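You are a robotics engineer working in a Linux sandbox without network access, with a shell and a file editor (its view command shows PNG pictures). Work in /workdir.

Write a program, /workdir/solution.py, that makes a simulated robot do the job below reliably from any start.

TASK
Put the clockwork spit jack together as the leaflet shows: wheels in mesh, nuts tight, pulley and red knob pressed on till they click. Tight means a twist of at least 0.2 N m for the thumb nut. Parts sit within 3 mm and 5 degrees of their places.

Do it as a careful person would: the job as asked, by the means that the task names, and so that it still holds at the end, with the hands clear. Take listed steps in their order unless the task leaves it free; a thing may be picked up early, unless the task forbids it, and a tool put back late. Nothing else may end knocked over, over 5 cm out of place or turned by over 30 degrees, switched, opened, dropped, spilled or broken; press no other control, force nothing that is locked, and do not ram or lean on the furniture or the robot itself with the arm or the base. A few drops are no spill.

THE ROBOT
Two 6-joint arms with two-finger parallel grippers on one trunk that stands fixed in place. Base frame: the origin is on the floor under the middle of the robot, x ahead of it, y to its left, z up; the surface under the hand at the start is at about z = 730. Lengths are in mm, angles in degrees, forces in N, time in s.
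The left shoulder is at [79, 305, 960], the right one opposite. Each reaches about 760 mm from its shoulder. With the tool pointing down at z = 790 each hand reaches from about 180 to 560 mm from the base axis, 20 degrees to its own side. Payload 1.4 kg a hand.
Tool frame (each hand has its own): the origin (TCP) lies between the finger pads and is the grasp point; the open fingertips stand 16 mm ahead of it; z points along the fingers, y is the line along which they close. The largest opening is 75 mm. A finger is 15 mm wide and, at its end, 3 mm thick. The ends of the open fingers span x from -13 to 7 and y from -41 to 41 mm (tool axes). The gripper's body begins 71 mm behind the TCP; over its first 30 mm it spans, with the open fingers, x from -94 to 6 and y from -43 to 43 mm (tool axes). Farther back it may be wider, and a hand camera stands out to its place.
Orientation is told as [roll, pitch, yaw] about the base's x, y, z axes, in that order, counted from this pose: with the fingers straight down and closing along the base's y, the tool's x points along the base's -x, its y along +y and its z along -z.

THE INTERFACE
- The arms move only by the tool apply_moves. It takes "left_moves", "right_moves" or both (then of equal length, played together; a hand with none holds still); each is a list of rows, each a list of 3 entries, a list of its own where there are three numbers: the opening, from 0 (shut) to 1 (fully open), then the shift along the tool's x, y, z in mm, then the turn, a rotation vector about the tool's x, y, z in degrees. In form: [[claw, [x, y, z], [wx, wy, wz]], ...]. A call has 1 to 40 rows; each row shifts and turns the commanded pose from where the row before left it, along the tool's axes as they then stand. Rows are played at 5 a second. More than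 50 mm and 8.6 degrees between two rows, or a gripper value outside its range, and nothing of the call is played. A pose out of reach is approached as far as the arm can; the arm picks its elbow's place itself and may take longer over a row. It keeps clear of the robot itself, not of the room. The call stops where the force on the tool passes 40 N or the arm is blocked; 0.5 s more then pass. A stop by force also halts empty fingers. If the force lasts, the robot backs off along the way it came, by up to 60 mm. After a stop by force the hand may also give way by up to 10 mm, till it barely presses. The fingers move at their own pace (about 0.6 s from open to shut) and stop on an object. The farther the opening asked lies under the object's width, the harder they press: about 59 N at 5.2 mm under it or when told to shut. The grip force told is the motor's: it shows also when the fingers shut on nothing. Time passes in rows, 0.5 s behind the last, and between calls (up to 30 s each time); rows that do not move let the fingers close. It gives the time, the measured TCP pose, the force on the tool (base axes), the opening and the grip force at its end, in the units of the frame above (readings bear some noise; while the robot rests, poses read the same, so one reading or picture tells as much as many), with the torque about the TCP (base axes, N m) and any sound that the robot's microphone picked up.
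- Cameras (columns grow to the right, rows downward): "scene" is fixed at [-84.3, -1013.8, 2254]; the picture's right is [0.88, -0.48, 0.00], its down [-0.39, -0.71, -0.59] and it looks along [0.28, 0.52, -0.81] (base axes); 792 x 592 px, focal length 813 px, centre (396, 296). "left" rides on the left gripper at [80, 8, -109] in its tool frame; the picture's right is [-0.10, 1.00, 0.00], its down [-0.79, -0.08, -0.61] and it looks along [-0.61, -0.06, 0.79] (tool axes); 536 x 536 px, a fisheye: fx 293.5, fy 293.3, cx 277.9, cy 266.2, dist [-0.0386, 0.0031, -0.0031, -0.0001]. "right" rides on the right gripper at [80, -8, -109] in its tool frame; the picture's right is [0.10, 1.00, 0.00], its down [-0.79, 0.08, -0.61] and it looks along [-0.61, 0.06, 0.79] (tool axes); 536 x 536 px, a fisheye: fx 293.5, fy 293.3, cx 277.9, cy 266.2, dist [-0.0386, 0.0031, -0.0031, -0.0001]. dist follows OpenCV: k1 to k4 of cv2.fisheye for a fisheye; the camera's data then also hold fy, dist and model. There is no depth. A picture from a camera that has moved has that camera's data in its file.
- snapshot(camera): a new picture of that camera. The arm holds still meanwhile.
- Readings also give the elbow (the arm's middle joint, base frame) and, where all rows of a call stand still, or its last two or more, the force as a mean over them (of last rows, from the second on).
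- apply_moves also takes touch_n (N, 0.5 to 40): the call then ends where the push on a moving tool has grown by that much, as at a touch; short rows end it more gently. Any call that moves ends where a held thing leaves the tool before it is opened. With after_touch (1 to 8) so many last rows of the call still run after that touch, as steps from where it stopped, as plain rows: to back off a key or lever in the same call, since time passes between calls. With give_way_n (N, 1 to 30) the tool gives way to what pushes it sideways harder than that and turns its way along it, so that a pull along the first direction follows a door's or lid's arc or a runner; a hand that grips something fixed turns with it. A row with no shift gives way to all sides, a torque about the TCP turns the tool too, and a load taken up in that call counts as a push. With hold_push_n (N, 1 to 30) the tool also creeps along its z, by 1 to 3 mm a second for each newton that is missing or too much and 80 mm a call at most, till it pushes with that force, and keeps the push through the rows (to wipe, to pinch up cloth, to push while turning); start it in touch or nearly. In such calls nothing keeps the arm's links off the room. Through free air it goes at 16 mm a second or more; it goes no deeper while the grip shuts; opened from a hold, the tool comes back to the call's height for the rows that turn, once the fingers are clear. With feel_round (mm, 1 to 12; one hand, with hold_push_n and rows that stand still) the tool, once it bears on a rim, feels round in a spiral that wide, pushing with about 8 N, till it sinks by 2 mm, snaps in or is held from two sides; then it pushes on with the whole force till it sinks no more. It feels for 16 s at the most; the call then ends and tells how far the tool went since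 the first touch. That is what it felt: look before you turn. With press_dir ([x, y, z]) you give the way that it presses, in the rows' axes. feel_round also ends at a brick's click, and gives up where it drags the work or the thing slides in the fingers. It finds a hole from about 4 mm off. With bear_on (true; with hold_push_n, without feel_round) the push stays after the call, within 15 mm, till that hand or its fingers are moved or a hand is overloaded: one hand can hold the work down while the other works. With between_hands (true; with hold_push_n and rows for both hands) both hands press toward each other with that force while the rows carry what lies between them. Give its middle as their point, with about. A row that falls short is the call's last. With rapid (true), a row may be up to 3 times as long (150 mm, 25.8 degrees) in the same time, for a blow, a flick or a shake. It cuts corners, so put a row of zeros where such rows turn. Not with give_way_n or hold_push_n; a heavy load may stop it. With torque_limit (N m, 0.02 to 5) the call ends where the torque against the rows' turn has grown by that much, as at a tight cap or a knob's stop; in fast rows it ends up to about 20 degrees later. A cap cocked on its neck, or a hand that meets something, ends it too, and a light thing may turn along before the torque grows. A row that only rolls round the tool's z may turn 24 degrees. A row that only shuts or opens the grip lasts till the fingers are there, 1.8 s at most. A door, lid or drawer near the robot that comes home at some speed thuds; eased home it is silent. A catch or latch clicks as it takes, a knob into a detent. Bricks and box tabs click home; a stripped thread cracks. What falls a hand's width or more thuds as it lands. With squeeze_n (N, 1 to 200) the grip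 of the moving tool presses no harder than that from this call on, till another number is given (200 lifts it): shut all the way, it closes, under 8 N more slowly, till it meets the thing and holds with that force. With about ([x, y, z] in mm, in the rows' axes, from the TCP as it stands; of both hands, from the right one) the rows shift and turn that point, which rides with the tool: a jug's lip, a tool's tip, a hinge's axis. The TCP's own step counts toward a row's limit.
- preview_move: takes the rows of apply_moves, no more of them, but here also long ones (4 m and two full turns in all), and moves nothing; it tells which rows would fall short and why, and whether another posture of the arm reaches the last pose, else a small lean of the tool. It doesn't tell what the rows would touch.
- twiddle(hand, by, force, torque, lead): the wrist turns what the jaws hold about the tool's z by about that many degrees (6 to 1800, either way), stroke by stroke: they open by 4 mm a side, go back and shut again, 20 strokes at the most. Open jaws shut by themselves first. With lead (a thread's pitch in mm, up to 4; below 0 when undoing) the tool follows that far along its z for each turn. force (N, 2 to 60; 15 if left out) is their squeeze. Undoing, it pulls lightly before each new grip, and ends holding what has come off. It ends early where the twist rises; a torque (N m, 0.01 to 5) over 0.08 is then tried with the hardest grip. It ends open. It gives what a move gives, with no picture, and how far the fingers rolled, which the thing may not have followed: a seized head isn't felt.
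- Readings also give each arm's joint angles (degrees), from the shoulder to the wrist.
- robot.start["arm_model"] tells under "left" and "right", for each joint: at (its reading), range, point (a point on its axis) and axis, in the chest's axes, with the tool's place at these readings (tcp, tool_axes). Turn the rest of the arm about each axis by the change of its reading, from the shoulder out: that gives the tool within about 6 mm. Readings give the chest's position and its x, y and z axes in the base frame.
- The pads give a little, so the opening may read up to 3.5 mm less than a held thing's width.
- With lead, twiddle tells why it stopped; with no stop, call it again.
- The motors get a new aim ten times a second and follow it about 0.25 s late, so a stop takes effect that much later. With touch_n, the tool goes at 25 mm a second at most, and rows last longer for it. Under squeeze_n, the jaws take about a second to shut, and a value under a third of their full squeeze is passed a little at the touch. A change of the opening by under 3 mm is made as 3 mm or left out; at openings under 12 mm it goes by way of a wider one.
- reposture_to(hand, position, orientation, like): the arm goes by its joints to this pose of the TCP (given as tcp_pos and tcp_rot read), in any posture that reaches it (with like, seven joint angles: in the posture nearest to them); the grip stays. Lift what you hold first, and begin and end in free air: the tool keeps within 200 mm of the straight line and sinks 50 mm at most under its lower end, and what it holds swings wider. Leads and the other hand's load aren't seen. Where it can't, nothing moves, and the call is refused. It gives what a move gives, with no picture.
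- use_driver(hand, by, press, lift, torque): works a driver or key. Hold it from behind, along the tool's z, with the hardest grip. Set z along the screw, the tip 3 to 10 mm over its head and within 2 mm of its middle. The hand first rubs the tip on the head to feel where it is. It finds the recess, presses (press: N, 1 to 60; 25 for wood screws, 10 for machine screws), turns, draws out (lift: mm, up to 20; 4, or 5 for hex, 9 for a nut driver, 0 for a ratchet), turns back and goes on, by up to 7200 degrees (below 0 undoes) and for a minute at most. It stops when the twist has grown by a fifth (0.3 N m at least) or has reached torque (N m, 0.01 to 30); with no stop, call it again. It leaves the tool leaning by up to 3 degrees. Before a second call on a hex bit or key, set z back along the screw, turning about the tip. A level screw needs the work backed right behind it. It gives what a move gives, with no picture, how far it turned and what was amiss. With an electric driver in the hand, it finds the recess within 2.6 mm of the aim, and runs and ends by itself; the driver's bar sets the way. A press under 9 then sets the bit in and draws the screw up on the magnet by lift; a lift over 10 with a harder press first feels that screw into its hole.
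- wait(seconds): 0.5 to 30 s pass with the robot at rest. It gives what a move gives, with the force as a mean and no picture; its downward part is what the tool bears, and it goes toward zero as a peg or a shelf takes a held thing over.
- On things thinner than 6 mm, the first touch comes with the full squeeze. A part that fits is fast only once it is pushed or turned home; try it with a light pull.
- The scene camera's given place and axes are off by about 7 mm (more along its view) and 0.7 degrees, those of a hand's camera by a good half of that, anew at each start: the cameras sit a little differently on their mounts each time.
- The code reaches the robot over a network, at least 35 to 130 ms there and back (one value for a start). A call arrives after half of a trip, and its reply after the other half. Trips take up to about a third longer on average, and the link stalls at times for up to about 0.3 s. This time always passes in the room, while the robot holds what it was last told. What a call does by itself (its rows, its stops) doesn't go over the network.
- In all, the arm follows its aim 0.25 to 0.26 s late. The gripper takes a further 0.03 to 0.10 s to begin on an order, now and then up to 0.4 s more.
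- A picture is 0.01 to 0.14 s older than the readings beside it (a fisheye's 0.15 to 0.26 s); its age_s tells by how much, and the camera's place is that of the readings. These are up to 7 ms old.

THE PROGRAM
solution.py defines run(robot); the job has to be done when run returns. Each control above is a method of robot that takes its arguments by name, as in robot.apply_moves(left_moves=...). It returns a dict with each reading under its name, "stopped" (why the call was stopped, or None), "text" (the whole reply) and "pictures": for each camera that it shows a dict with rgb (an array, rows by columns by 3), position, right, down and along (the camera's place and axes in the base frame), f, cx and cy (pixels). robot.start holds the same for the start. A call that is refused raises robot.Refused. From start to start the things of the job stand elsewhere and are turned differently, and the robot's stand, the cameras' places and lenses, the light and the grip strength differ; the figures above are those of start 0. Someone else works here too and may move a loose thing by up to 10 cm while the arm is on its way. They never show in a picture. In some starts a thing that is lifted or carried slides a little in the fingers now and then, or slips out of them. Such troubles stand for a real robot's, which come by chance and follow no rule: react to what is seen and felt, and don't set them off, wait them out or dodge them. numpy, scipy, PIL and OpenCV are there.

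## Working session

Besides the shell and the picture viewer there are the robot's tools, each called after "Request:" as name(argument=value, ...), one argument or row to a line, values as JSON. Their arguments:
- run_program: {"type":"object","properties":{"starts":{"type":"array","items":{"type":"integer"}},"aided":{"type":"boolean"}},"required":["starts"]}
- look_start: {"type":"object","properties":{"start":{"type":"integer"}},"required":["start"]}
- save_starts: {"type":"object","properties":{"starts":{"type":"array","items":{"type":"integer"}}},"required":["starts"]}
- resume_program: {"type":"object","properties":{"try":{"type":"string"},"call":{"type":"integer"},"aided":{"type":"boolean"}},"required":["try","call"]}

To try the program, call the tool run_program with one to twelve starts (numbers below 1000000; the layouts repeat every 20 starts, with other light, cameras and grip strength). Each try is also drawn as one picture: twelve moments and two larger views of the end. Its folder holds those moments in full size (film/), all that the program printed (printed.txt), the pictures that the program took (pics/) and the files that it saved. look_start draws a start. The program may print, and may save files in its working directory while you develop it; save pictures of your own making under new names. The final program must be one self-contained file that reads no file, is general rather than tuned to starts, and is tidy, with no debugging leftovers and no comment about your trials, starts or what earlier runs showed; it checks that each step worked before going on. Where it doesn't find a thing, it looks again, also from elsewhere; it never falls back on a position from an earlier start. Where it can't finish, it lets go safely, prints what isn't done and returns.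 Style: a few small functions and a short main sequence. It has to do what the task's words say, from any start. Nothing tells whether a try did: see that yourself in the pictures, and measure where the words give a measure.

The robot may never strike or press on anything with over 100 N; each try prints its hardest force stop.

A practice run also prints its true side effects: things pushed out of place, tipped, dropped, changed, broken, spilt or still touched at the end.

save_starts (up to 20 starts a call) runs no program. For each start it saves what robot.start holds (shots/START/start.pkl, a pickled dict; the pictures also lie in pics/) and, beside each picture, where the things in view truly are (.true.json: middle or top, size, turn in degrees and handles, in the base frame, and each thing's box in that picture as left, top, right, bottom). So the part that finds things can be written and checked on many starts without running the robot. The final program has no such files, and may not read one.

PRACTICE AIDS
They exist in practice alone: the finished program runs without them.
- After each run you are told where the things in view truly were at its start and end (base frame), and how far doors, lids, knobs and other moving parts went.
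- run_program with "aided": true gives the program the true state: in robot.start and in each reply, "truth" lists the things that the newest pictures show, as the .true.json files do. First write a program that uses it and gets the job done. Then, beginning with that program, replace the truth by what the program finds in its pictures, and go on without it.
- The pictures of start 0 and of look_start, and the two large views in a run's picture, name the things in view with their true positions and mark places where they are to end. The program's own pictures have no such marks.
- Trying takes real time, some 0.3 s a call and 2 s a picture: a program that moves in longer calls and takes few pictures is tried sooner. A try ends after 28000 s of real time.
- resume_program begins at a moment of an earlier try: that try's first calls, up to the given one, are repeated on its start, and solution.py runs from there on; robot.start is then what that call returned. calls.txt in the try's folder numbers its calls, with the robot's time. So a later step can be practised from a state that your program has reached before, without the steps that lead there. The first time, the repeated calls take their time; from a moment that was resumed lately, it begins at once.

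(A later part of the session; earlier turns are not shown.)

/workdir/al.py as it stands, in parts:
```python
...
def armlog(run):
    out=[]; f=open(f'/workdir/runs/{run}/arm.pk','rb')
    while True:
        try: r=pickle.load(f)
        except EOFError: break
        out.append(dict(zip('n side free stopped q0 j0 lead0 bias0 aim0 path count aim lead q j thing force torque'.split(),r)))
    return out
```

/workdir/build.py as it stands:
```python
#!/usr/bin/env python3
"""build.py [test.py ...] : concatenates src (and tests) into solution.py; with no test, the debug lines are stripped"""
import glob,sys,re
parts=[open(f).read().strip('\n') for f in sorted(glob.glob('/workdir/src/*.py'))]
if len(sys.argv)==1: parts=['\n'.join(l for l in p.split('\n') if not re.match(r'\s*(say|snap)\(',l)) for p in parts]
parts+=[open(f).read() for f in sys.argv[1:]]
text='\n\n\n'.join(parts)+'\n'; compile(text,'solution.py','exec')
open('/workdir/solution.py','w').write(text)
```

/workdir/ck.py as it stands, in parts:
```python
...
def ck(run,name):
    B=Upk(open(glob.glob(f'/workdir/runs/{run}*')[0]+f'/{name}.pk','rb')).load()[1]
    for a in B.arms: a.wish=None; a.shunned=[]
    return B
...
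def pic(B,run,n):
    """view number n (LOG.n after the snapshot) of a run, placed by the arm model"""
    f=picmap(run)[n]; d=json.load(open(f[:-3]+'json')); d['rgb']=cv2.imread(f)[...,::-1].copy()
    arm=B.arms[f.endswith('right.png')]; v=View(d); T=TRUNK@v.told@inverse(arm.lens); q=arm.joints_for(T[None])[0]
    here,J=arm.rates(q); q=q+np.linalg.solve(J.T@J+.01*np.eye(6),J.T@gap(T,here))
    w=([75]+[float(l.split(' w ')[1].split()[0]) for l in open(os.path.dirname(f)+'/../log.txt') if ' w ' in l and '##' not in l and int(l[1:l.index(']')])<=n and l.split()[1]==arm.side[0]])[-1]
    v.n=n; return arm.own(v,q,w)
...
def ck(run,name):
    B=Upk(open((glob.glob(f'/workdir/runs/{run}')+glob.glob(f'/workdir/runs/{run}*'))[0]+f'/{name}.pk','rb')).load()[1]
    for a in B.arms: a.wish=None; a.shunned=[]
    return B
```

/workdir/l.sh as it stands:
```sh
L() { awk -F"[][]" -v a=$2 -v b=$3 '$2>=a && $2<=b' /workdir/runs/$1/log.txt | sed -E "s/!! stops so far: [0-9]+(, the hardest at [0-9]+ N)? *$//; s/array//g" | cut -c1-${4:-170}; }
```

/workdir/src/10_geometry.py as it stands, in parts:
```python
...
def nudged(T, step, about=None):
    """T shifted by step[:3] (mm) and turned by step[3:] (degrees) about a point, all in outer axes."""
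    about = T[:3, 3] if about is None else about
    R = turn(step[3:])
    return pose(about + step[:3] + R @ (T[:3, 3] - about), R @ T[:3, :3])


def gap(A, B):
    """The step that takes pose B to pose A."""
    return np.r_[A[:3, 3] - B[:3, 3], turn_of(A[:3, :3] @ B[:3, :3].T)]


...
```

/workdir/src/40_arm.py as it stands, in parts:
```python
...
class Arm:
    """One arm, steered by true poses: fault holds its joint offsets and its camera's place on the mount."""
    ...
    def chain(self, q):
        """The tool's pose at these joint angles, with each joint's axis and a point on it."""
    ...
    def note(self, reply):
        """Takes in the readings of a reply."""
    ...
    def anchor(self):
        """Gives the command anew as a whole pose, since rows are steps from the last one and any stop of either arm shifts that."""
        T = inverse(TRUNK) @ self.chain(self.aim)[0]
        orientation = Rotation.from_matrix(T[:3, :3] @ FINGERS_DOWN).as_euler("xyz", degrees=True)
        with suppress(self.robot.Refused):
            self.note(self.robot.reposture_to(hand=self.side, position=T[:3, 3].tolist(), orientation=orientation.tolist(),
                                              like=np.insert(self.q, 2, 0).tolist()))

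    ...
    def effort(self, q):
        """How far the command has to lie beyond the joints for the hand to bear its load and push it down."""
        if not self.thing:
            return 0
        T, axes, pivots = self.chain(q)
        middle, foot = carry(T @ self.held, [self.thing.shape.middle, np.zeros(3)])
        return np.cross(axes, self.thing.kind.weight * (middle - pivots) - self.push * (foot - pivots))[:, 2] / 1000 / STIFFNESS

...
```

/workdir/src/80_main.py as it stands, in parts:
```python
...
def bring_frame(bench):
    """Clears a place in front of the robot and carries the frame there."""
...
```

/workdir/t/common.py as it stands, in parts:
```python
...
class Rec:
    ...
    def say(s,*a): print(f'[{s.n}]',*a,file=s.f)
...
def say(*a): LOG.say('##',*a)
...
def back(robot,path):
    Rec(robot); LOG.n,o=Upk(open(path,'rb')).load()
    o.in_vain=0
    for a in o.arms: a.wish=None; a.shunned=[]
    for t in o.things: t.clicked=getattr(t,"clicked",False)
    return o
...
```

```bash
cd /workdir && . ./l.sh; L 043_start34 1000 1095 200 | grep -E "##"; echo; L 043_start34 134 182 200 | grep -E "##|!!"
```

```text
[1014] ## way up pulley 30 4 [136.  80.]
[1014] ## way up pulley 31 4 [139.  80.]
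[1014] ## inspect pulley 81 ((0.7673066511255489, 0.3054220767515857), 30)
[1014] ## plan pulley 30 cost 1.5 0.7 1
[1018] ## approach pulley right 131 [ 5.5 -0.3  0.5 -0.6 -1.5 -0.3] 30.2 [-1.3  0.  18.9] [ 0.2  0.  -1. ]
[1018] ## way in [-4.  0.  0.]
[1026] ## at [1.4 0.7 0.8] [-0.1  0.1 -0.3 -0.5  0.3 -0. ]
[1029] ## in hand (52, ([-0.6,  0.5, -1.6, -0. , -0.3, -0. ])) (66, ([ 1.9,  0.3, -5. ,  0.1,  1. ,  0.1])) 
[1029] ## next True 1.2 0
[1029] ## next True 1.2 0
[1033] ## in hand (24, ([ 0.5,  0.2, -0.6,  0.1,  1.4, -0.1])) (24, ([ 1.3,  0. , -1.6,  0. ,  2.6, -0. ])) 
[1033] ## jack 0.53 [-1.1  2.9  1.6  0.1 -0.  -0.1]
[1038] ## tap [0. 0.] -0.0 [ 0.8  2.7 -9.5] [1.2 2.5 0.7] 766.47
[1039] ## press 6 [-1.2  3.1 -3.1] [ 0.5 -1.   7.7]
[1040] ## press 9 [-1.6  3.2 -3. ] [ 2.2 -0.2  8.7]
[1041] ## press 12 [-2.4  3.3 -4. ] [ 2.2  2.3 10.9]
[1042] ## press 15 [-3.1  3.6 -4. ] [ 2.9  2.1 13.8]
[1043] ## press 18 [-4.2  2.2 -5.2] [ 1.5  0.3 16. ]
[1044] ## press 21 [-4.8  2.2 -5.9] [ 1.5  2.6 18.7]
[1045] ## press 24 [-6.3  2.2 -6.6] [ 1.4  1.7 19.6]
[1046] ## press 27 [-7.7  1.5 -7.8] [ 3.2  2.7 24.7]
[1047] ## press 30 [-8.7  1.7 -8.3] [ 4.9  3.5 27. ]
[1047] ## TROUBLE the pulley doesn't click
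[1048] ## next False 2.1 15
[1051] ## in hand (33, ([ 0.5, -0.2, -0.7,  0. ,  1.3,  0. ])) (36, ([ 1.7, -0.3, -2.1,  0. ,  2.4, -0. ])) 
[1054] ## down [-1.  -1.3 -4.1 -0.1  0.2 -0. ] [-1.7  1.3  5.1]
[1069] ## way up pulley 0 4 [149.  90.]
[1069] ## way up pulley 0 4 [150.  90.]
[1069] ## inspect pulley 149 ((4.338718065837778, 15.006556036634128), 0)
[1069] ## plan pulley 0 cost 1.5 0.8 1
[1072] ## approach pulley right 122 [-2.7 -0.3 -0.3  0.  -0.   0. ] 30.2 [-1.3  0.  18.9] [ 0.2  0.  -1. ]
[1072] ## way in [0. 0. 0.]
[1074] ## at [0.6 0.2 0.5] [-0.  -0.   0.   0.  -0.1 -0.1]
[1077] ## in hand (76, ([ 0.4,  0. ,  0.7, -0.1,  1.6,  0. ])) (79, ([-0.6,  0.2,  2.2, -0.1,  1.6,  0. ])) 
[1077] ## next True 0.8 0
[1077] ## next True 0.8 0
[1080] ## in hand (28, ([-0.1,  0.1,  0.1,  0.1,  0.7, -0.1])) (20, ([-5. , -0.2,  6.2, -0. , -5.4,  0.1])) 
[1080] ## jack 0.45 [ 0.8  0.2 -0.1  0.2 -0.  -0. ]
[1085] ## tap [0. 0.] 0.0 [-0.4 -1.  -7.5] [-0.4  1.   4.3] 97.97
[1086] ## press 6 [-1.  -1.5  0.2] [-0.1 -0.2  9.4]
[1087] ## press 9 [-1.5 -2.2 -0.1] [-0.5  1.4  7.8]
[1088] ## press 12 [-2.9 -2.  -1.3] [-0.6 -0.5 13.2]
[1089] ## press 15 [-3.5 -1.5 -2.2] [ 1.8  2.1 17.3]
[1089] ## end [-3.5 -1.5 -2.2  0.2  0.3  0.1]
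[1093] ## jack 0.45 [-1.3  0.8  0.7  0.2  0.   0.2]
[1093] ## height pulley 1 [(0.7, 0.2), (0.67, 0.7), (0.2, 4.9), (0.13, 9.4), (0.17, 12.3)] [ 0.1  0.3  0.2 -0.2 -0.1 -0.3]
[1093] ## ===== s15 clock 2499.7 cpu 162 MB 451 04:07
[1093] ## plan bell 0 cost 1.6 0.4 1

[134] ## found bridge 755 [ 566.  -313.7  776.1] 0
[134] ## found spring barrel 239 [535.9 192.6 769.7] 0
[134] ## found bell 170 [ 436.7 -107.1  756.3] 0
[134] ## found large wheel 111 [591.  296.3 777.3] 0
[134] ## found pillar 106 [453.2 110.1 769.8] 0
[134] ## found fly 78 [495.9 466.9 758. ] 0
[134] ## found small wheel 85 [487.9 297.4 770. ] 0
[134] ## found key 97 [ 416.9 -461.1  735.9] 101
[134] ## way up thumb nut 0 6 [111.  49.]
[134] ## found thumb nut 101 [ 477.1 -233.6  748.9] 0
[134] ## found pillar 90 [473.7 160.6 770.1] 0
[134] ## found pillar 90 [418.7 466.  758.2] 0
[134] ## way up thumb nut 0 6 [114.  58.]
[134] ## found thumb nut 94 [ 436.9 -373.9  748.1] 0
[134] ## way up ratchet 0 6 [ 18.  -9. -11.  -4.]
[134] ## way up pulley 30 6 [129.  59.]
[134] ## found pulley 83 [ 393.5 -175.4  743.3] 30
[134] ## way up thumb nut 0 6 [59. 14.]
[134] ## found thumb nut 67 [ 387.6 -229.8  737.5] 0
[134] ## found pawl 56 [428.8  33.6 746.8] 0
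[134] ## found ratchet 48 [574.3 412.3 746.8] 0
[134] ## way up red knob 0 6 [51. 13.]
[134] ## found red knob 53 [ 490.3 -426.5  749.5] 0
[134] ## ===== bring_frame clock 334.3 cpu 87 MB 333 03:41
[134] ## plan frame 0 cost 1.7 0.3 1
[140] ## approach frame right 1738 [ 3.5  2.4  0.2 -0.   0.2 -0.2] 6 [-10.1   6.8  49.1] [-0.4  0.3 -0.9]
[140] ## way in [0. 0. 0.]
[146] ## at [ 0.  -0.4 -0.3] [-0.   0.3 -1.3  0.9 -0.1 -0. ]
[147] ## next False 0.3 0
[147] ## next False 0.3 0
[149] r 40  [459.8, 61.0, 844.9] F [0.6, 1.0, -13.3] M [0.16, -0.22, 0.05] w 5.5 54.7 !! stopped in row 40 (right hand): the arm was blocked; the commanded pose is now the measured one
[150] ## TROUBLE travel [141.1  21.9  32.5  -4.3   4.8  -0. ]
[154] ## TROUBLE travel [13.1 15.3 13.8  3.1 -3.1 -0.2]
[158] ## in hand (221, ([-1.5, -0.2, -1.4,  0.4, -1.9,  0.5])) (246, ([ -4.6,   0.1,  18.2,   0.2, -12.4,   0.7])) 
[161] ## down [11.5 11.  11.7 -0.3 -0.2 -0. ] [-5.  -4.3 -7.6]
[165] ## jack 0.24 [-2.5  0.3  1.9  0.3 -0.2 -4.4]
[165] ## TROUBLE the frame isn't where it was
[181] ## find jack [0.68, 0.33, 0.43, 0.23, 0.11] [-6.4 -3.   0.  -0.1 -0.  -6.8]
[181] ## ===== s0 clock 489.9 cpu 98 MB 349 03:42
[181] ## plan spring barrel 0 cost 1.2 0.6 1
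```

```bash
cd /workdir && for f in runs/04[0-3]_start*/log.txt; do grep -H -B3 "held thing left" $f | grep -v "##" | cut -c1-130 | sed 's/runs\///; s/\/log.txt//' ; echo; done | grep -v "^$" | head -120
```

```text
040_start11-[847] l 2  [456.6, 114.7, 754.0] F [-2.3, 0.9, 5.9] M [-0.04, -0.11, 0.0] w 35.4 0.0 
040_start11-[848] l 2  [456.6, 114.6, 753.8] F [-0.5, 0.4, 6.6] M [-0.05, -0.03, 0.03] w 35.4 0.2 
040_start11:[849] l 1 {'squeeze_n': 60} [455.3, 115.3, 755.4] F [0.1, 0.0, -0.1] M [-0.01, -0.02, -0.02] w 0.0 43.6 !
040_start18-[723] r 3  [269.1, 56.1, 829.7] F [2.0, 1.9, -0.5] M [-0.05, 0.02, -0.03] w 34.8 0.0 
040_start18-[724] r 2  [273.8, 52.2, 830.6] F [-1.3, -3.0, 0.6] M [-0.02, 0.03, -0.02] w 34.8 0.0 
040_start18-[725] r 1 {'squeeze_n': 25} [274.0, 51.0, 829.3] F [-0.6, 0.2, 1.1] M [0.01, -0.01, -0.05] w 25.1 21.6 
040_start18:[726] r 22 {'torque_limit': 0.15} [274.0, 35.2, 824.1] F [-0.1, 0.2, -0.1] M [-0.02, 0.01, -0.01] w 0.2 0
040_start18-[727] r 0 anchor [274.5, 35.0, 824.1] F [0.1, 0.4, -0.5] M [0.03, 0.01, 0.01] w 0.2 0.0 
040_start4-[389] l 2  [327.6, 306.2, 746.1] F [0.9, 1.3, 1.7] M [0.03, 0.03, -0.03] w 29.5 0.5 
040_start4-[390] l 1 {'squeeze_n': 60} [327.1, 305.7, 746.4] F [0.1, 1.5, 1.2] M [0.06, 0.04, -0.02] w 14.1 55.5 
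040_start4:[391] l 4  [326.8, 304.7, 768.7] F [-0.3, -0.3, -1.3] M [0.02, -0.03, 0.02] w 0.0 38.2 !! stopped in row 4
042_start0-[502] r 0 anchor [394.2, -97.9, 783.5] F [-0.2, -0.1, -0.7] M [-0.03, 0.01, 0.0] w 24.3 58.8 
042_start0:[503] r 40  [396.1, -98.6, 840.5] F [-0.5, -0.8, -1.4] M [0.04, -0.05, -0.01] w 0.0 44.7 !! stopped in row
042_start8-[968] r 0 anchor [437.3, -39.6, 803.0] F [1.0, -0.5, -1.7] M [-0.01, -0.04, -0.01] w 14.9 57.4 
042_start8:[969] r 34  [437.6, -41.3, 869.0] F [-1.2, -0.2, -0.9] M [-0.02, -0.01, -0.03] w 0.0 44.0 !! stopped in ro
042_start9-[872] l 0 anchor [405.0, 30.1, 781.6] F [0.4, -1.3, -0.9] M [-0.01, 0.01, 0.02] w 30.6 0.1 
042_start9:[873] l 30  [404.6, 30.7, 784.3] F [0.5, 0.0, -1.9] M [-0.02, -0.02, 0.03] w 0.0 36.3 !! stopped in row 1 
043_start24-[176] l 0 anchor [628.4, 104.6, 819.5] F [3.9, -1.0, -2.8] M [0.0, 0.01, -0.02] w 15.2 55.6 
043_start24:[177] l 40  [498.9, 47.5, 903.6] F [0.1, 0.4, 0.3] M [0.0, 0.02, 0.02] w 0.0 42.2 !! stopped in row 34 (l
--
043_start24-[279] l 0 anchor [563.4, 279.1, 824.0] F [0.6, -0.6, -1.4] M [0.01, -0.05, -0.01] w 14.6 54.8 
043_start24:[280] l 40  [561.8, 278.4, 876.9] F [-0.9, 0.7, 1.1] M [-0.02, 0.01, 0.02] w 0.0 42.3 !! stopped in row 5
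--
043_start24:[886] r 0 anchor [518.5, -358.0, 781.4] F [0.4, 0.9, -0.1] M [0.0, 0.01, -0.01] w 0.0 41.6 !! stopped (ri
043_start27-[744] r 0 anchor [521.9, -452.5, 787.6] F [2.3, 0.1, -1.5] M [0.0, 0.06, 0.0] w 24.7 55.1 
043_start27:[745] r 40  [515.6, -326.8, 851.3] F [0.1, 0.1, 0.8] M [-0.01, -0.04, 0.01] w 0.0 42.2 !! stopped in row 
--
043_start27-[1039] l 0 anchor [520.2, 293.8, 781.3] F [0.2, -0.3, -1.0] M [0.0, -0.03, 0.0] w 29.4 55.3 
043_start27:[1040] l 40  [520.6, 294.6, 831.9] F [0.4, 0.6, -1.4] M [0.01, -0.07, 0.01] w 0.0 42.2 !! stopped in row 
043_start34-[1102] r 0 anchor [446.6, -82.7, 808.0] F [-0.8, -0.2, -1.4] M [0.03, 0.01, -0.02] w 14.8 53.5 
043_start34:[1103] r 28  [446.6, -83.3, 860.2] F [-1.1, -0.8, -0.9] M [0.03, -0.02, -0.04] w 0.0 36.6 !! stopped in r
043_start39-[329] l 0 anchor [473.6, 428.8, 803.0] F [-0.6, -1.2, -1.4] M [0.01, 0.0, 0.0] w 13.9 57.9 
043_start39:[330] l 36  [475.4, 427.3, 860.9] F [-0.8, -0.1, -2.1] M [0.01, -0.01, 0.01] w 0.0 44.8 !! stopped in row
```

```bash
cd /workdir && . ./l.sh; L 043_start34 140 166 220 ; grep -c "arm was blocked" runs/04[0-3]_start*/log.txt | grep -v ":0"; grep -H "arm was blocked" runs/04[0-3]_start*/log.txt | cut -c1-170; for r in runs/04[23]_start*; do awk '/===== bring_frame/{f=1} /===== s0/{f=0} f' $r/log.txt | grep -E "in hand|down|next|approach" | sed "s/^/$(basename $r) /" | cut -c1-170| grep -E "in hand|down"; done
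```

```text
[140] ## approach frame right 1738 [ 3.5  2.4  0.2 -0.   0.2 -0.2] 6 [-10.1   6.8  49.1] [-0.4  0.3 -0.9]
[140] ## way in [0. 0. 0.]
[141] r 7  [564.3, 56.0, 822.1] F [0.6, -0.2, 0.6] M [-0.06, 0.0, -0.01] w 19.7 0.0 
[142] r 2  [564.2, 53.1, 820.5] F [-4.5, -3.3, -1.2] M [0.0, -0.05, 0.04] w 19.7 0.0 
[143] r 2  [565.2, 59.2, 821.9] F [-1.0, -0.3, 0.5] M [0.01, 0.02, 0.02] w 19.7 0.1 
[144] r 2  [561.9, 58.0, 819.6] F [-4.2, -3.0, -0.4] M [0.02, -0.03, -0.07] w 19.7 0.1 
[145] r 2  [563.8, 59.6, 820.4] F [-3.3, -2.9, 0.6] M [0.03, -0.01, -0.03] w 19.7 0.1 
[146] r 3  [565.2, 57.5, 809.4] F [-0.2, -1.0, 0.8] M [-0.03, 0.0, 0.0] w 19.7 0.1 
[146] ## at [ 0.  -0.4 -0.3] [-0.   0.3 -1.3  0.9 -0.1 -0. ]
[147] r 1 {'squeeze_n': 60} [564.0, 57.8, 808.2] F [-2.8, -2.0, 2.0] M [-0.09, -0.28, 0.03] w 5.6 53.9 
[147] ## next False 0.3 0
[147] ## next False 0.3 0
[148] r 0 anchor [564.0, 57.7, 808.2] F [-2.9, -1.4, 2.0] M [-0.02, -0.28, 0.06] w 5.6 53.5 
[149] r 40  [459.8, 61.0, 844.9] F [0.6, 1.0, -13.3] M [0.16, -0.22, 0.05] w 5.5 54.7 !! stopped in row 40 (right hand): the arm was blocked; the commanded pose is now the measured one
[150] r 0 anchor [461.7, 61.1, 845.4] F [-2.6, -2.4, -11.9] M [0.08, -0.12, 0.03] w 5.7 53.9 
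[150] ## TROUBLE travel [141.1  21.9  32.5  -4.3   4.8  -0. ]
[151] r 1  [462.5, 60.4, 845.4] F [-2.2, -1.9, -12.6] M [0.11, -0.1, -0.05] w 5.7 53.8 
[152] r 4  [465.7, 61.4, 869.7] F [-0.9, 0.2, -15.4] M [0.08, -0.15, 0.0] w 5.7 54.1 
[153] r 40  [371.4, 56.8, 884.6] F [2.3, 3.3, -12.6] M [0.02, -0.05, 0.02] w 5.7 54.3 
[154] r 33  [329.8, 52.0, 827.8] F [1.4, 0.5, -7.4] M [-0.16, 0.05, 0.01] w 5.7 53.7 
[154] ## TROUBLE travel [13.1 15.3 13.8  3.1 -3.1 -0.2]
[155] r 1  [332.8, 52.0, 829.9] F [1.5, 1.2, -13.2] M [0.07, -0.1, -0.02] w 5.7 53.6 
[156] r 7  [338.4, 51.7, 890.0] F [1.2, 0.4, -14.6] M [0.15, -0.16, 0.0] w 5.7 54.1 
[157] r 14  [326.5, 41.5, 819.1] F [-0.2, 0.5, -8.3] M [-0.17, 0.06, -0.04] w 5.7 54.2 
[158] ## in hand (221, ([-1.5, -0.2, -1.4,  0.4, -1.9,  0.5])) (246, ([ -4.6,   0.1,  18.2,   0.2, -12.4,   0.7])) 
[159] r 5  [328.5, 46.1, 806.2] F [-0.1, -0.7, -8.6] M [-0.06, -0.02, 0.01] w 5.7 54.1 
[160] r 12  [329.2, 47.9, 801.1] F [-1.0, -1.4, -2.8] M [-0.22, 0.03, -0.05] w 5.7 54.2 
[161] r 9  [331.4, 47.7, 800.5] F [-5.0, -4.3, -7.6] M [-0.03, -0.26, -0.01] w 5.7 53.9 
[161] ## down [11.5 11.  11.7 -0.3 -0.2 -0. ] [-5.  -4.3 -7.6]
[162] r 2  [327.9, 48.9, 799.0] F [0.6, 1.9, 1.1] M [-0.29, 0.03, -0.02] w 5.7 53.8 
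[163] r 1  [327.6, 48.9, 798.8] F [-0.6, -0.2, 0.3] M [0.07, 0.02, -0.01] w 21.7 0.1 
[164] r 11  [327.6, 44.9, 858.1] F [-0.5, 0.2, -1.3] M [0.02, -0.02, -0.02] w 21.7 0.0 
[165] ## jack 0.24 [-2.5  0.3  1.9  0.3 -0.2 -4.4]
[165] ## TROUBLE the frame isn't where it was
[166] r 0 anchor [327.6, 44.7, 858.6] F [0.3, -0.4, -0.4] M [0.02, -0.02, -0.03] w 21.7 0.0 
runs/040_start14/log.txt:2
runs/042_start2/log.txt:1
runs/043_start34/log.txt:1
runs/040_start14/log.txt:[1134] r 1  [485.3, -500.1, 717.9] F [-3.1, 2.9, -2.0] M [0.04, 0.06, -0.02] w 16.1 0.1 !! stopped in row 1 (right hand): the arm was blocked; th
runs/040_start14/log.txt:[1136] r 7  [488.4, -503.6, 725.6] F [0.3, 0.9, 2.1] M [-0.02, -0.05, 0.02] w 16.1 0.1 !! right hand out of reach, approached as far as the arm c
runs/042_start2/log.txt:[148] r 40  [469.2, 38.8, 840.4] F [-0.9, 1.8, -11.5] M [0.11, -0.52, -0.08] w 5.9 55.2 !! stopped in row 40 (right hand): the arm was blocked; th
runs/043_start34/log.txt:[149] r 40  [459.8, 61.0, 844.9] F [0.6, 1.0, -13.3] M [0.16, -0.22, 0.05] w 5.5 54.7 !! stopped in row 40 (right hand): the arm was blocked; the
042_start0 [160] ## in hand (69, array([ 0.3,  0.4, -0.8, -0.3,  0.3,  0.2])) (68, array([ 1.1,  0.3, -1.6, -0.3,  1.4,  0.2])) 
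042_start0 [164] ## in hand (83, array([ 0.2,  0. , -0.3, -0.1,  0.1,  0.2])) (84, array([ 0.5,  0.1, -0.7, -0.1,  0.4,  0.1])) 
042_start0 [166] ## down [ 3.3 -1.5  0.1 -0.3 -0.7  0. ] [0.1 0.  1.1]
042_start0 [181] ## in hand (556, array([-0.7, -0. , -0.5,  0.4, -0.9,  0.2])) (146, array([ -8.6,   0.8,   4.8,  -0.6, -17. ,   0.6])) 
042_start0 [184] ## down [ 1.9  1.   6.4  0.1 -0.2 -0. ] [-2.4 -2.3 -7.5]
042_start2 [155] ## in hand (88, array([ 1.2, -1.3,  0.5,  1.5, -0.1,  0. ])) (269, array([ -8.3,  -1.1,  18. ,   1.1, -14.8,   0.3])) SLID
042_start2 [158] ## down [-1.8  0.4 -2.3  0.2  0.2  0. ] [-0.2 -1.5 -6.6]
042_start3 [263] ## in hand (1094, array([ 1.9, -0.2,  0.2, -0.1,  0. ,  0.1])) (1096, array([ 1.9, -0.2,  0.2, -0. ,  0. ,  0.1])) 
042_start3 [266] ## down [ 3.8 -4.3  3.   0.  -0.1 -0.1] [-3.5  3.3 -6.7]
042_start5 [154] ## in hand (421, array([ 0.3, -0.8, -0.1,  0.3, -0.2, -0.1])) (85, array([ -8.7,  -0.1,  13.8,  -0.6, -10.7,  -1.1])) 
042_start5 [157] ## down [ 1.5  2.3  3.8  0.5 -0.2 -0. ] [-3.4 -3.7 -8.1]
042_start8 [149] ## in hand (699, array([ 0.1, -0.1, -0.2, -0.2,  0.1, -0.2])) (695, array([ 0.1, -0.1, -0.2, -0.2,  0.1, -0.2])) 
042_start8 [152] ## down [-0.6  0.8  4.1  0.2  0.1  0.1] [-1.7 -4.4 -5.7]
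042_start9 [147] ## in hand (947, array([-0.1,  0.3,  0.1, -0.4,  0.1, -0.3])) (951, array([-0.1,  0.3,  0.1, -0.4,  0.1, -0.3])) 
042_start9 [150] ## down [1.6 0.9 1.5 0.1 0.  0. ] [-0.8  1.3 -1.3]
043_start24 [156] ## in hand (626, array([0.1, 0.1, 0.4, 0.2, 0. , 0.2])) (627, array([0. , 0.1, 0.4, 0.2, 0. , 0.2])) 
043_start24 [159] ## down [ 0.5  1.   4.   0.2 -0.1 -0. ] [-1.  -1.6 -2.5]
043_start27 [154] ## in hand (751, array([ 0.1, -0. , -0.5,  0.4, -0. ,  0.2])) (752, array([ 0.2, -0. , -0.6,  0.4, -0. ,  0.2])) 
043_start27 [157] ## down [ 5.7  4.6  2.6 -0.1 -0.1  0.1] [ -4.1  -2.9 -11.6]
043_start27 [174] ## in hand (1508, array([-0.5,  0.4,  0.2,  0.1, -0.7,  2.2])) (1520, array([-0.5,  0.4,  0.2,  0.1, -0.5,  2.2])) 
043_start27 [177] ## down [ 2.1 -2.   5.4 -0.2 -0.1  0.2] [ -0.2   1.9 -11.1]
043_start31 [158] ## in hand (52, array([-0.1,  0. , -0.1, -0.6,  0.3,  0.4])) (107, array([-2.1, -0. ,  7.2,  0.4, -1. ,  2.2])) 
043_start31 [161] ## down [ 1.   1.4  4.   0.3  0.2 -0.1] [-1.3 -3.6 -4.1]
043_start34 [158] ## in hand (221, array([-1.5, -0.2, -1.4,  0.4, -1.9,  0.5])) (246, array([ -4.6,   0.1,  18.2,   0.2, -12.4,   0.7])) 
043_start34 [161] ## down [11.5 11.  11.7 -0.3 -0.2 -0. ] [-5.  -4.3 -7.6]
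043_start38 [150] ## in hand (968, array([-0.1,  0. ,  0.8,  0.3, -1.7,  0.7])) (466, array([-1.6,  0.2,  4.4, -0.1, -6.5,  0.8])) 
043_start38 [153] ## down [-2.3 -3.7  2.4 -0.5  0.4 -0.4] [ 1.4 -0.3 -4.4]
043_start39 [152] ## in hand (585, array([ 0.4,  0.1, -0.1, -0.2, -0.1, -0.3])) (201, array([ -6.1,   0.8,   7. ,  -1. , -10.8,   0. ])) 
043_start39 [155] ## down [ 2.6 -0.9  3.8  0.1 -0.1 -0.2] [-0.2  0.7 -8. ]
```

```bash
cd /workdir && for r in runs/04[23]_start*; do awk '/===== bring_frame/{f=1} /===== s0/{f=0} f' $r/log.txt | awk '/approach frame/{f=1} f' | grep -E "approach frame|^\[[0-9]+\] [lr] 40 " | sed "s/^/$(basename $r) /" | cut -c1-150; done; sed -n 149,150p runs/043_start34/calls.txt | cut -c1-300; cat al.py
```

```text
042_start0 [173] ## approach frame right 1122 [ 0.1 -0.6  0.2  0.2  0.1 -0.2] 6 [-9.5  7.8 49.1] [-0.5  0.2 -0.9]
042_start0 [178] r 40  [424.7, -16.5, 864.5] F [3.2, 2.4, -12.6] M [0.1, -0.06, 0.04] w 5.7 59.4 
042_start0 [179] r 40  [292.3, 49.4, 821.6] F [-0.1, 0.3, -10.4] M [0.11, -0.07, 0.04] w 5.7 58.7 
042_start2 [141] ## approach frame right 1271 [-1.1 -0.8 -0.7  0.   0.2 -0.2] 6 [-7.6  7.1 52.7] [-0.6  0.2 -0.8]
042_start2 [148] r 40  [469.2, 38.8, 840.4] F [-0.9, 1.8, -11.5] M [0.11, -0.52, -0.08] w 5.9 55.2 !! stopped in row 40 (right hand): the arm was bloc
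042_start2 [152] r 40  [375.4, 37.9, 878.7] F [2.4, 1.4, -13.0] M [-0.07, -0.02, 0.04] w 5.6 55.5 
042_start2 [153] r 40  [294.9, 15.2, 824.0] F [0.6, 0.4, -8.2] M [-0.29, 0.11, 0.0] w 5.6 55.0 
042_start3 [253] ## approach frame left 1995 [ 1.5 -0.8  0.5 -0.   0.   0.1] 6 [-15.    8.2  49.6] [ 0.3  0.1 -0.9]
042_start3 [260] l 40  [452.2, -42.4, 880.4] F [6.8, -4.2, -12.0] M [0.19, -0.13, -0.06] w 5.6 59.9 
042_start3 [261] l 40  [326.3, -22.3, 876.3] F [3.0, -3.0, -12.3] M [0.17, -0.11, -0.06] w 5.6 59.4 
042_start5 [142] ## approach frame right 923 [ 0.4  0.1 -0.1  0.   0.2 -0.2] 6 [-9.5  7.8 49.1] [-0.5  0.2 -0.9]
042_start5 [150] r 40  [506.9, 33.7, 870.4] F [3.4, 1.9, -12.5] M [0.16, -0.12, 0.03] w 5.5 56.9 
042_start5 [151] r 40  [385.3, 52.9, 875.8] F [3.5, 2.9, -13.7] M [0.15, -0.1, 0.03] w 5.5 56.9 
042_start5 [152] r 40  [292.0, 29.2, 799.7] F [0.0, 0.2, -11.3] M [0.11, -0.09, -0.02] w 5.5 56.8 
042_start8 [141] ## approach frame right 1671 [-0.5 -0.1 -0.1  0.1  0.1 -0.1] 6 [-10.1   6.8  49.1] [-0.4  0.3 -0.9]
042_start8 [146] r 40  [476.5, -35.5, 865.6] F [3.8, 1.2, -11.7] M [0.09, -0.03, 0.02] w 5.6 57.0 
042_start8 [147] r 40  [321.5, 17.8, 862.0] F [2.5, 1.2, -13.3] M [0.11, -0.05, 0.01] w 5.6 57.1 
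042_start9 [138] ## approach frame left 1652 [ 0.   0.8  0.1  0.  -0.   0.1] 6 [-15.    8.2  49.6] [ 0.3  0.1 -0.9]
042_start9 [144] l 40  [428.6, 64.3, 864.6] F [3.7, -1.5, -12.5] M [0.18, -0.08, -0.05] w 5.6 51.9 
042_start9 [145] l 40  [284.5, 15.5, 852.6] F [-0.2, 0.5, -11.1] M [0.18, -0.07, -0.03] w 5.6 52.2 
043_start24 [143] ## approach frame right 1181 [-0.6 -0.7 -0.3  0.1  0.1 -0.1] 6 [-7.6  7.1 52.7] [-0.6  0.2 -0.8]
043_start24 [152] r 40  [537.4, -6.9, 872.3] F [6.0, 2.6, -12.6] M [0.09, -0.08, 0.04] w 5.6 54.9 
043_start24 [153] r 40  [409.2, 21.0, 875.0] F [2.6, 1.7, -12.5] M [0.09, -0.05, 0.04] w 5.6 55.0 
043_start24 [154] r 40  [317.0, 6.4, 798.6] F [-0.3, 0.5, -11.1] M [0.03, -0.03, 0.01] w 5.6 54.6 
043_start27 [142] ## approach frame right 1781 [-0.6 -0.  -1.1 -0.  -0.1 -0.1] 6 [-12.4  11.   43.9] [-0.1 -0.6 -0.8]
043_start27 [150] r 40  [571.8, -56.0, 896.3] F [7.5, 3.6, -11.8] M [-0.03, -0.02, 0.0] w 5.7 55.5 
043_start27 [151] r 40  [452.5, -17.4, 891.1] F [7.4, 4.2, -11.8] M [0.05, -0.21, 0.0] w 5.7 55.1 
043_start27 [152] r 40  [331.7, 22.1, 891.1] F [0.1, 0.0, -12.3] M [0.0, -0.23, 0.01] w 5.7 55.0 
043_start27 [163] r 40  [361.0, -415.3, 920.7] F [0.5, -1.0, 0.6] M [0.03, 0.01, 0.04] w 21.6 0.0 
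043_start27 [167] ## approach frame left 1997 [ 3.   0.2  2.3 -0.2  0.  -0.2] 6 [-12.8   9.   54.2] [ 0.1  0.1 -1. ]
043_start31 [142] ## approach frame right 215 [ 3.8 -1.9 -0.3 -0.1 -0.2  3.3] 6 [-7.6  7.1 52.7] [-0.6  0.2 -0.8]
043_start31 [154] r 40  [550.4, -5.2, 877.1] F [9.1, 2.9, -13.2] M [0.12, -0.1, 0.03] w 5.8 57.1 
043_start31 [155] r 40  [429.9, 32.2, 880.5] F [2.7, 1.4, -12.3] M [0.09, -0.08, 0.02] w 5.8 57.4 
043_start31 [156] r 40  [317.6, 20.6, 830.8] F [-0.9, -1.2, -11.0] M [0.1, -0.12, 0.01] w 5.8 57.2 
043_start34 [140] ## approach frame right 1738 [ 3.5  2.4  0.2 -0.   0.2 -0.2] 6 [-10.1   6.8  49.1] [-0.4  0.3 -0.9]
043_start34 [149] r 40  [459.8, 61.0, 844.9] F [0.6, 1.0, -13.3] M [0.16, -0.22, 0.05] w 5.5 54.7 !! stopped in row 40 (right hand): the arm was block
043_start34 [153] r 40  [371.4, 56.8, 884.6] F [2.3, 3.3, -12.6] M [0.02, -0.05, 0.02] w 5.7 54.3 
043_start34 [169] l 40  [416.0, 134.3, 924.3] F [-1.6, -0.2, 0.3] M [0.01, -0.02, -0.05] w 74.8 0.0 
043_start34 [173] l 40  [329.9, 58.2, 951.4] F [2.1, -1.8, -0.1] M [0.0, 0.02, 0.02] w 74.8 0.1 
043_start38 [142] ## approach frame right 1925 [ 1.3  0.6  0.6  0.   0.  -0. ] 6 [-10.1   6.8  49.1] [-0.4  0.3 -0.9]
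043_start38 [147] r 40  [500.4, -23.3, 860.0] F [5.9, 2.8, -12.6] M [0.1, -0.05, 0.05] w 5.7 55.3 
043_start38 [148] r 40  [368.1, -5.5, 858.4] F [1.4, 1.8, -12.6] M [0.1, -0.02, 0.05] w 5.7 54.8 
043_start39 [141] ## approach frame right 1545 [ 0.3 -0.2 -0.2  0.   0.1 -0.2] 6 [-9.5  7.8 49.1] [-0.5  0.2 -0.9]
043_start39 [148] r 40  [508.8, 28.2, 877.2] F [-2.9, -2.6, -13.9] M [0.16, -0.18, -0.02] w 5.4 57.9 
043_start39 [149] r 40  [386.1, 43.3, 880.1] F [4.6, 2.8, -12.8] M [0.14, -0.1, 0.03] w 5.4 57.7 
043_start39 [150] r 40  [296.8, 18.8, 801.2] F [0.8, 0.3, -11.0] M [0.11, -0.08, 0.0] w 5.4 57.2 
149 405.4 s apply_moves
150 406.2 s reposture_to
from ck import *
def armlog(run):
    out=[]; f=open(f'/workdir/runs/{run}/arm.pk','rb')
    while True:
        try: r=pickle.load(f)
        except EOFError: break
        out.append(dict(zip('n side free stopped q0 j0 lead0 bias0 aim0 path count aim lead q j thing force torque'.split(),r)))
    return out
```

```bash
cd /workdir && cat > _s.py <<'E'
from al import *
np.set_printoptions(precision=1,suppress=True,linewidth=220)
for run in sorted(os.listdir('runs')):
    if run[:3] not in ('040','042','043'): continue
    try: B=ck(run,'bring_frame'); L=armlog(run)
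    except Exception as e: print(run,e); continue
    for r in L:
        if r['thing']=='frame' and r['count']>20:
            a=B.arms[r['side']=='right']
            print(run,r['n'],r['count'],r['stopped'],'cmd-meas',gap(a.chain(r['aim'])[0],a.chain(r['q'])[0]),round(np.linalg.norm(gap(a.chain(r['aim'])[0],a.chain(r['q'])[0])[:3])),'dq',r['aim']-r['q'],'bias',r['bias0'], 'at',a.chain(r['q'])[0][:3,3])
E
python3 _s.py
```

```text
040_start11 151 114 False cmd-meas [24.4 31.4 40.1  7.7 -6.4  0.1] 56 dq [ 0.1 -2.7 -2.  -5.3  0.2 -0. ] bias [-0.  -0.1  0.1 -0.  -0.   0. ] at [315.9  22.7 802.8]
040_start14 195 124 False cmd-meas [ -4.1 -11.3  24.1  -3.6   1.4   0.8] 27 dq [ 0.  -2.5 -1.1  1.9 -3.7  0.5] bias [ 0. -0. -0. -0.  0. -0.] at [314.8  -7.8 810.9]
040_start14 231 115 False cmd-meas [ 7.9 19.4 28.7  4.9 -2.4  0.5] 36 dq [ 0.3 -2.7 -1.3 -1.4 -1.3  0.3] bias [-0.   0.  -0.  -0.  -0.  -0.1] at [329.2  42.  813. ]
040_start16 148 76 False cmd-meas [-16.5  -3.   41.6  -2.9   3.9   0.8] 45 dq [-0.  -3.5 -1.6  6.1 -4.8 -0.3] bias [-0.   0.  -0.1  0.  -0.   0. ] at [330.3  -7.9 854.2]
040_start18 150 106 False cmd-meas [27.5 32.5 32.7  7.4 -6.6 -0.3] 54 dq [ 0.2 -2.3 -2.1 -5.5  0.3  0.6] bias [-0.  -0.1  0.2  0.   0.   0. ] at [313.5 -21.4 792.5]
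040_start4 152 143 False cmd-meas [27.5 38.7 47.5  9.8 -7.3  0.8] 67 dq [ 0.3 -2.3 -2.3 -7.7 -1.3  0.7] bias [-0.  -0.1  0.1 -0.1  0.   0. ] at [318.4   7.9 803.1]
040_start7 152 138 False cmd-meas [-7.2 16.3 31.8  5.3  3.2 -0.7] 36 dq [ 0.1 -2.5 -1.5  2.6 -6.1  0.7] bias [-0.  -0.  -0.1  0.   0.   0. ] at [330.5  23.2 798.9]
042_start0 180 86 False cmd-meas [20.5 33.2 40.7  8.4 -5.   0.4] 56 dq [-0.1 -2.8 -2.1 -4.8 -0.8  0.1] bias [-0.   0.  -0.1  0.1 -0.  -0.1] at [294.2  49.9 802.5]
042_start2 149 115 True cmd-meas [23.3 27.8 65.4  8.4 -8.1  1.3] 75 dq [ 0.2 -4.3 -2.7 -4.6 -2.4  0.4] bias [-0.  -0.  -0.1 -0.   0.  -0. ] at [471.9  37.2 846.7]
042_start2 154 87 False cmd-meas [18.4 30.1 36.8  8.3 -5.2  1.1] 51 dq [ 0.  -1.6 -1.4 -6.7 -1.7  0.4] bias [-0.  -0.  -0.1 -0.   0.  -0. ] at [301.2  21.2 816.4]
042_start3 262 104 False cmd-meas [ 15.3 -30.1  30.5  -7.1  -4.1  -0.5] 45 dq [ 0.4 -2.5 -1.7 -4.  -1.1  0.6] bias [ 0.  -0.  -0.2  0.1  0.   0. ] at [295.5  -6.9 809.9]
042_start5 153 121 False cmd-meas [20.1 33.1 36.2  8.1 -5.2  0.5] 53 dq [ 0.2 -2.3 -1.8 -5.5 -0.7  0.2] bias [ 0.  -0.1  0.  -0.1 -0.  -0. ] at [293.4  29.4 803.1]
042_start8 148 95 False cmd-meas [24.8 32.9 36.3  7.6 -6.3 -0.1] 55 dq [ 0.2 -2.1 -2.1 -5.7  0.3  0.3] bias [-0.  -0.  -0.1  0.  -0.   0. ] at [312.5  16.9 802.3]
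042_start9 146 92 False cmd-meas [ 16.8 -28.4  25.7  -6.6  -3.7  -0.1] 42 dq [ 0.1 -2.2 -1.9 -3.4 -1.2  0.6] bias [-0.  -0.1  0.1 -0.  -0.   0. ] at [284.4  17.3 800. ]
043_start24 155 119 False cmd-meas [26.9 38.7 47.1  9.8 -7.5  1. ] 67 dq [ 0.3 -2.4 -2.1 -7.9 -1.4  0.6] bias [ 0.  -0.1  0.2 -0.1 -0.  -0. ] at [318.8   6.4 802.2]
043_start27 153 136 False cmd-meas [-7.8 17.1 33.2  5.8  2.9 -0.6] 38 dq [ 0.2 -3.  -0.9  2.  -6.3  0.6] bias [-0.  -0.1 -0.1  0.  -0.  -0. ] at [332.2  22.1 796.8]
043_start31 157 126 False cmd-meas [25.7 38.  49.8  9.8 -7.5  1.1] 68 dq [ 0.4 -2.5 -2.2 -7.7 -1.3  0.6] bias [-0.   0.1 -0.3  0.1 -0.   0. ] at [318.8  19.5 808.1]
043_start34 150 100 True cmd-meas [25.5 24.5 66.6  7.8 -8.5  0.4] 75 dq [ 0.  -4.5 -2.8 -4.3 -0.3 -0.1] bias [-0.   0.1 -0.4  0.3 -0.  -0. ] at [463.   61.1 850.7]
043_start34 154 73 False cmd-meas [14.  20.7 29.3  5.6 -4.   0. ] 38 dq [ 0.1 -1.7 -1.2 -4.   0.   0.2] bias [-0.   0.1 -0.4  0.3 -0.  -0. ] at [331.3  52.  831.6]
043_start38 149 108 False cmd-meas [25.9 28.4 30.9  6.8 -6.3  0.2] 49 dq [-0.  -2.4 -1.6 -5.3  0.1 -0.2] bias [-0.   0.1 -0.1  0.1 -0.   0. ] at [317.  -15.8 791.8]
043_start39 151 120 False cmd-meas [22.1 32.1 38.5  8.  -5.3  0.3] 55 dq [-0.  -2.6 -2.1 -4.9 -0.9  0.3] bias [-0.  -0.1  0.1 -0.  -0.   0. ] at [298.5  18.7 804.5]
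```

```bash
cd /workdir && cat > t/x.py <<'E'
def play(self, aims, claw=None, **options):
    self.claw = self.claw if claw is None else claw
    rows, last, cmds = [], self.chain(self.aim)[0], []
    for T in (self.chain(q)[0] for q in aims):
        step = gap(T, last)
        count = int(max(np.linalg.norm(step[:3]) / 48, np.linalg.norm(step[3:]) / 8.2)) + 1
        for _ in range(count):
            rows.append([self.claw, *((step.reshape(2, 3) / count) @ last[:3, :3]).tolist()])
            last = nudged(last, step / count); cmds.append(last)
    self.aim = aims[-1]
    N = 5 if self.thing and len(rows) > 30 else 40
    for first in range(0, len(rows), N):
        reply = self.robot.apply_moves(**{self.side + "_moves": rows[first:first + N]}, **options)
        self.note(reply)
        if self.thing:
            g = gap(cmds[:first + N][-1], self.chain(self.q)[0]); say('off', g, round(np.linalg.norm(g[:3])), round(np.linalg.norm(g[3:]), 1), self.q, reply['stopped'])
        if reply["stopped"] or "out of reach" in reply["text"]:
            say(reply['text'])
            self.aim, self.lead = self.q + self.effort(self.q) * (self.width > 1.2), np.zeros(6)
            self.anchor()
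            break
    return reply["stopped"]
Arm.play = play
def run(robot):
    B = back(robot, '/workdir/runs/043_start34/bring_frame.pk')
    bring_frame(B)
E
python3 build.py t/common.py t/x.py
```

```text
(no output)
```

Request:
resume_program(
  try="043_start34",
  call=134,
)

```text
start 34: the program crashed; ended at 388 s after 27 calls; force stops 0; side effects: spit jack base is still touched; picture: runs/044_start34/film.png
truly, at the start (base frame, mm): jack frame middle [556.0, 27.0, 790.0], turned -90.0 degrees; spring barrel middle [539.0, 205.0, 769.0], turned -90.0 degrees; large wheel middle [591.0, 310.0, 777.0], turned -24.0 degrees; small wheel middle [488.0, 308.0, 769.0], turned 19.0 degrees; fan fly middle [491.0, 477.0, 758.0], turned -32.0 degrees; steel pillar middle [414.0, 474.0, 758.0], turned 72.0 degrees; steel pillar middle [459.0, 120.0, 770.0], turned 137.0 degrees; steel pillar middle [478.0, 171.0, 770.0], turned -120.0 degrees; brass bridge middle [584.0, -299.0, 776.0], turned -90.0 degrees; ratchet middle [571.0, 425.0, 746.0], turned 56.0 degrees; steel pawl middle [437.0, 43.0, 746.0], turned -155.0 degrees; winding key middle [440.0, -449.0, 736.0], turned 20.0 degrees; bronze bell middle [449.0, -98.0, 757.0], turned 9.0 degrees; thumb nut middle [493.0, -222.0, 749.0], turned -136.0 degrees; thumb nut middle [404.0, -221.0, 737.0], turned -1.0 degrees; thumb nut middle [457.0, -362.0, 749.0], turned -105.0 degrees
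truly, at the end (base frame, mm): jack frame middle [513.0, -8.0, 812.0], turned -96.0 degrees; spring barrel middle [539.0, 205.0, 769.0], turned -90.0 degrees; large wheel middle [591.0, 310.0, 777.0], turned -24.0 degrees; small wheel middle [488.0, 308.0, 769.0], turned 19.0 degrees; fan fly middle [491.0, 477.0, 758.0], turned -32.0 degrees; steel pillar middle [414.0, 474.0, 758.0], turned 72.0 degrees; steel pillar middle [459.0, 120.0, 770.0], turned 137.0 degrees; steel pillar middle [478.0, 171.0, 770.0], turned -120.0 degrees; brass bridge middle [584.0, -299.0, 776.0], turned -90.0 degrees; ratchet middle [571.0, 425.0, 746.0], turned 56.0 degrees; steel pawl middle [437.0, 43.0, 746.0], turned -155.0 degrees; winding key middle [440.0, -449.0, 736.0], turned 20.0 degrees; bronze bell middle [438.0, -99.0, 757.0], turned 13.0 degrees; thumb nut middle [493.0, -222.0, 749.0], turned -136.0 degrees; thumb nut middle [404.0, -221.0, 737.0], turned -1.0 degrees; thumb nut middle [457.0, -362.0, 749.0], turned -105.0 degrees
Traceback (most recent call last):
  File "solution.py", line 2139, in run
    bring_frame(B)
    ~~~~~~~~~~~^^^
  File "solution.py", line 1986, in bring_frame
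    put_down(bench, arm, next_stop(bench, arm, [goal])[1])
    ~~~~~~~~^^^^^^^^^^^^^^^^^^^^^^^^^^^^^^^^^^^^^^^^^^^^^^
  File "solution.py", line 1660, in put_down
    bench.go(arm, raised(end, 20) @ inverse(arm.held))
    ~~~~~~~~^^^^^^^^^^^^^^^^^^^^^^^^^^^^^^^^^^^^^^^^^^
  File "solution.py", line 1204, in go
    self.travel(arm, goal, opening)
    ~~~~~~~~~~~^^^^^^^^^^^^^^^^^^^^
  File "solution.py", line 1192, in travel
    raise Stuck("the arm doesn't get to its place")
<run_path>.Stuck: the arm doesn't get to its place
```

```bash
cd /workdir && . ./l.sh; L 044_start34 146 175 260 | grep -v "^\(left\|right\|chest\|clock\)"
```

```text
[146] r 2  [566.6, 60.3, 812.2] F [-3.3, -1.7, -0.5] M [-0.03, -0.05, 0.01] w 19.7 0.1 
[146] ## at [-0.5 -0.6 -1.2] [-0.   0.2 -0.7  0.3  0.1  0. ]
[147] r 1 {'squeeze_n': 60} [565.3, 61.4, 812.3] F [-1.9, -1.4, 0.0] M [0.05, -0.18, 0.03] w 5.6 54.3 
[147] ## next False 0.3 0
[147] ## next False 0.3 0
[148] r 0 anchor [565.3, 61.4, 812.3] F [-1.3, -2.2, 0.2] M [0.11, -0.11, 0.03] w 5.6 53.6 
[149] r 5  [561.9, 55.8, 812.2] F [1.9, 2.8, -1.8] M [-0.19, -0.06, -0.05] w 5.7 54.7 !! stopped in row 5 (right hand): the arm was blocked; the commanded pose is now the measured one
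[149] ## off [ 32.5  27.2 123.7  10.2 -13.6   0.8] 131 17.0 [ 34.3  68.9  39.3  38.2  82.3 -14.2] stopped in row 5 (right hand): the arm was blocked; the commanded pose is now the measured one
[149] ## clock: 371.6
[150] r 0 anchor [563.5, 57.3, 819.0] F [-2.8, -2.3, -12.5] M [0.05, -0.05, -0.02] w 5.7 53.7 
[150] ## TROUBLE travel [240.3  15.4  -0.1  -0.4   0.4   0.3]
[151] r 1  [563.0, 56.0, 811.8] F [3.4, 3.4, -0.6] M [-0.1, 0.02, -0.04] w 5.7 53.7 !! stopped in row 1 (right hand): the arm was blocked; the commanded pose is now the measured one
[151] ## off [ 35.8  24.4  97.9   8.8 -12.7   0.5] 107 15.5 [ 34.3  69.1  38.9  38.3  82.7 -14.2] stopped in row 1 (right hand): the arm was blocked; the commanded pose is now the measured one
[151] ## clock: 373.8
[152] r 0 anchor [565.4, 56.2, 818.0] F [-1.5, -0.5, -12.3] M [0.06, -0.03, -0.06] w 5.7 54.2 
[153] r 4  [551.8, 45.4, 807.3] F [1.9, 1.1, -10.8] M [-0.09, -0.21, 0.06] w 5.7 53.3 !! stopped in row 4 (right hand): the arm was blocked; the commanded pose is now the measured one
[153] ## off [ 44.5  30.8 140.6  12.1 -16.7   0.6] 151 20.7 [ 34.3  70.5  35.6  44.7  83.5 -14.4] stopped in row 4 (right hand): the arm was blocked; the commanded pose is now the measured one
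[153] ## clock: 376.6
[154] r 0 anchor [555.4, 47.0, 815.3] F [-8.5, -3.8, -12.3] M [0.21, -0.23, 0.04] w 5.7 54.5 
[155] r 5  [540.9, 35.2, 815.6] F [-0.4, -0.5, -11.4] M [-0.01, -0.09, 0.04] w 4.8 55.0 !! stopped in row 5 (right hand): the arm was blocked; the commanded pose is now the measured one
[155] ## off [ 41.2  25.4 146.   11.9 -17.2   0.2] 154 20.9 [ 34.2  70.2  33.2  51.   83.9 -14.6] stopped in row 5 (right hand): the arm was blocked; the commanded pose is now the measured one
[155] ## clock: 380.0
[156] r 0 anchor [542.2, 35.5, 817.6] F [-4.5, -3.1, -12.2] M [-0.02, -0.09, -0.01] w 5.7 54.4 
[156] ## TROUBLE travel [216.7  -4.2   2.2  -5.9   6.8  -0. ]
[157] r 1  [548.3, 40.5, 817.3] F [7.9, 5.4, -12.2] M [0.1, -0.16, 0.05] w 5.7 53.8 
[157] ## off [22.1 14.8 73.2  5.8 -8.1  0.2] 78 10.0 [ 34.3  70.5  32.8  49.   84.1 -14.6] None
[158] r 7  [533.4, 28.1, 826.8] F [-0.2, 0.5, -14.0] M [0.23, -0.27, 0.02] w 5.7 54.1 !! stopped in row 7 (right hand): the arm was blocked; the commanded pose is now the measured one
[158] ## off [ 37.2  23.6 144.7  11.5 -16.7   0.3] 151 20.3 [ 34.2  68.9  32.9  54.6  84.3 -14.6] stopped in row 7 (right hand): the arm was blocked; the commanded pose is now the measured one
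[158] ## clock: 384.2
[159] r 0 anchor [538.7, 31.8, 830.5] F [-6.8, -5.0, -13.0] M [0.2, -0.24, 0.0] w 5.7 54.1 
[160] r 5  [526.0, 22.5, 827.0] F [1.0, -0.2, -11.4] M [-0.12, 0.0, 0.04] w 5.7 54.6 !! stopped in row 5 (right hand): the arm was blocked; the commanded pose is now the measured one
[160] ## off [ 34.3  20.2 131.8  10.3 -15.1   0.2] 138 18.3 [ 34.2  69.3  31.4  57.9  84.4 -14.6] stopped in row 5 (right hand): the arm was blocked; the commanded pose is now the measured one
[160] ## clock: 387.3
[161] r 0 anchor [533.7, 28.7, 838.4] F [-6.7, -4.2, -13.3] M [0.2, -0.25, 0.01] w 5.7 53.9 
```

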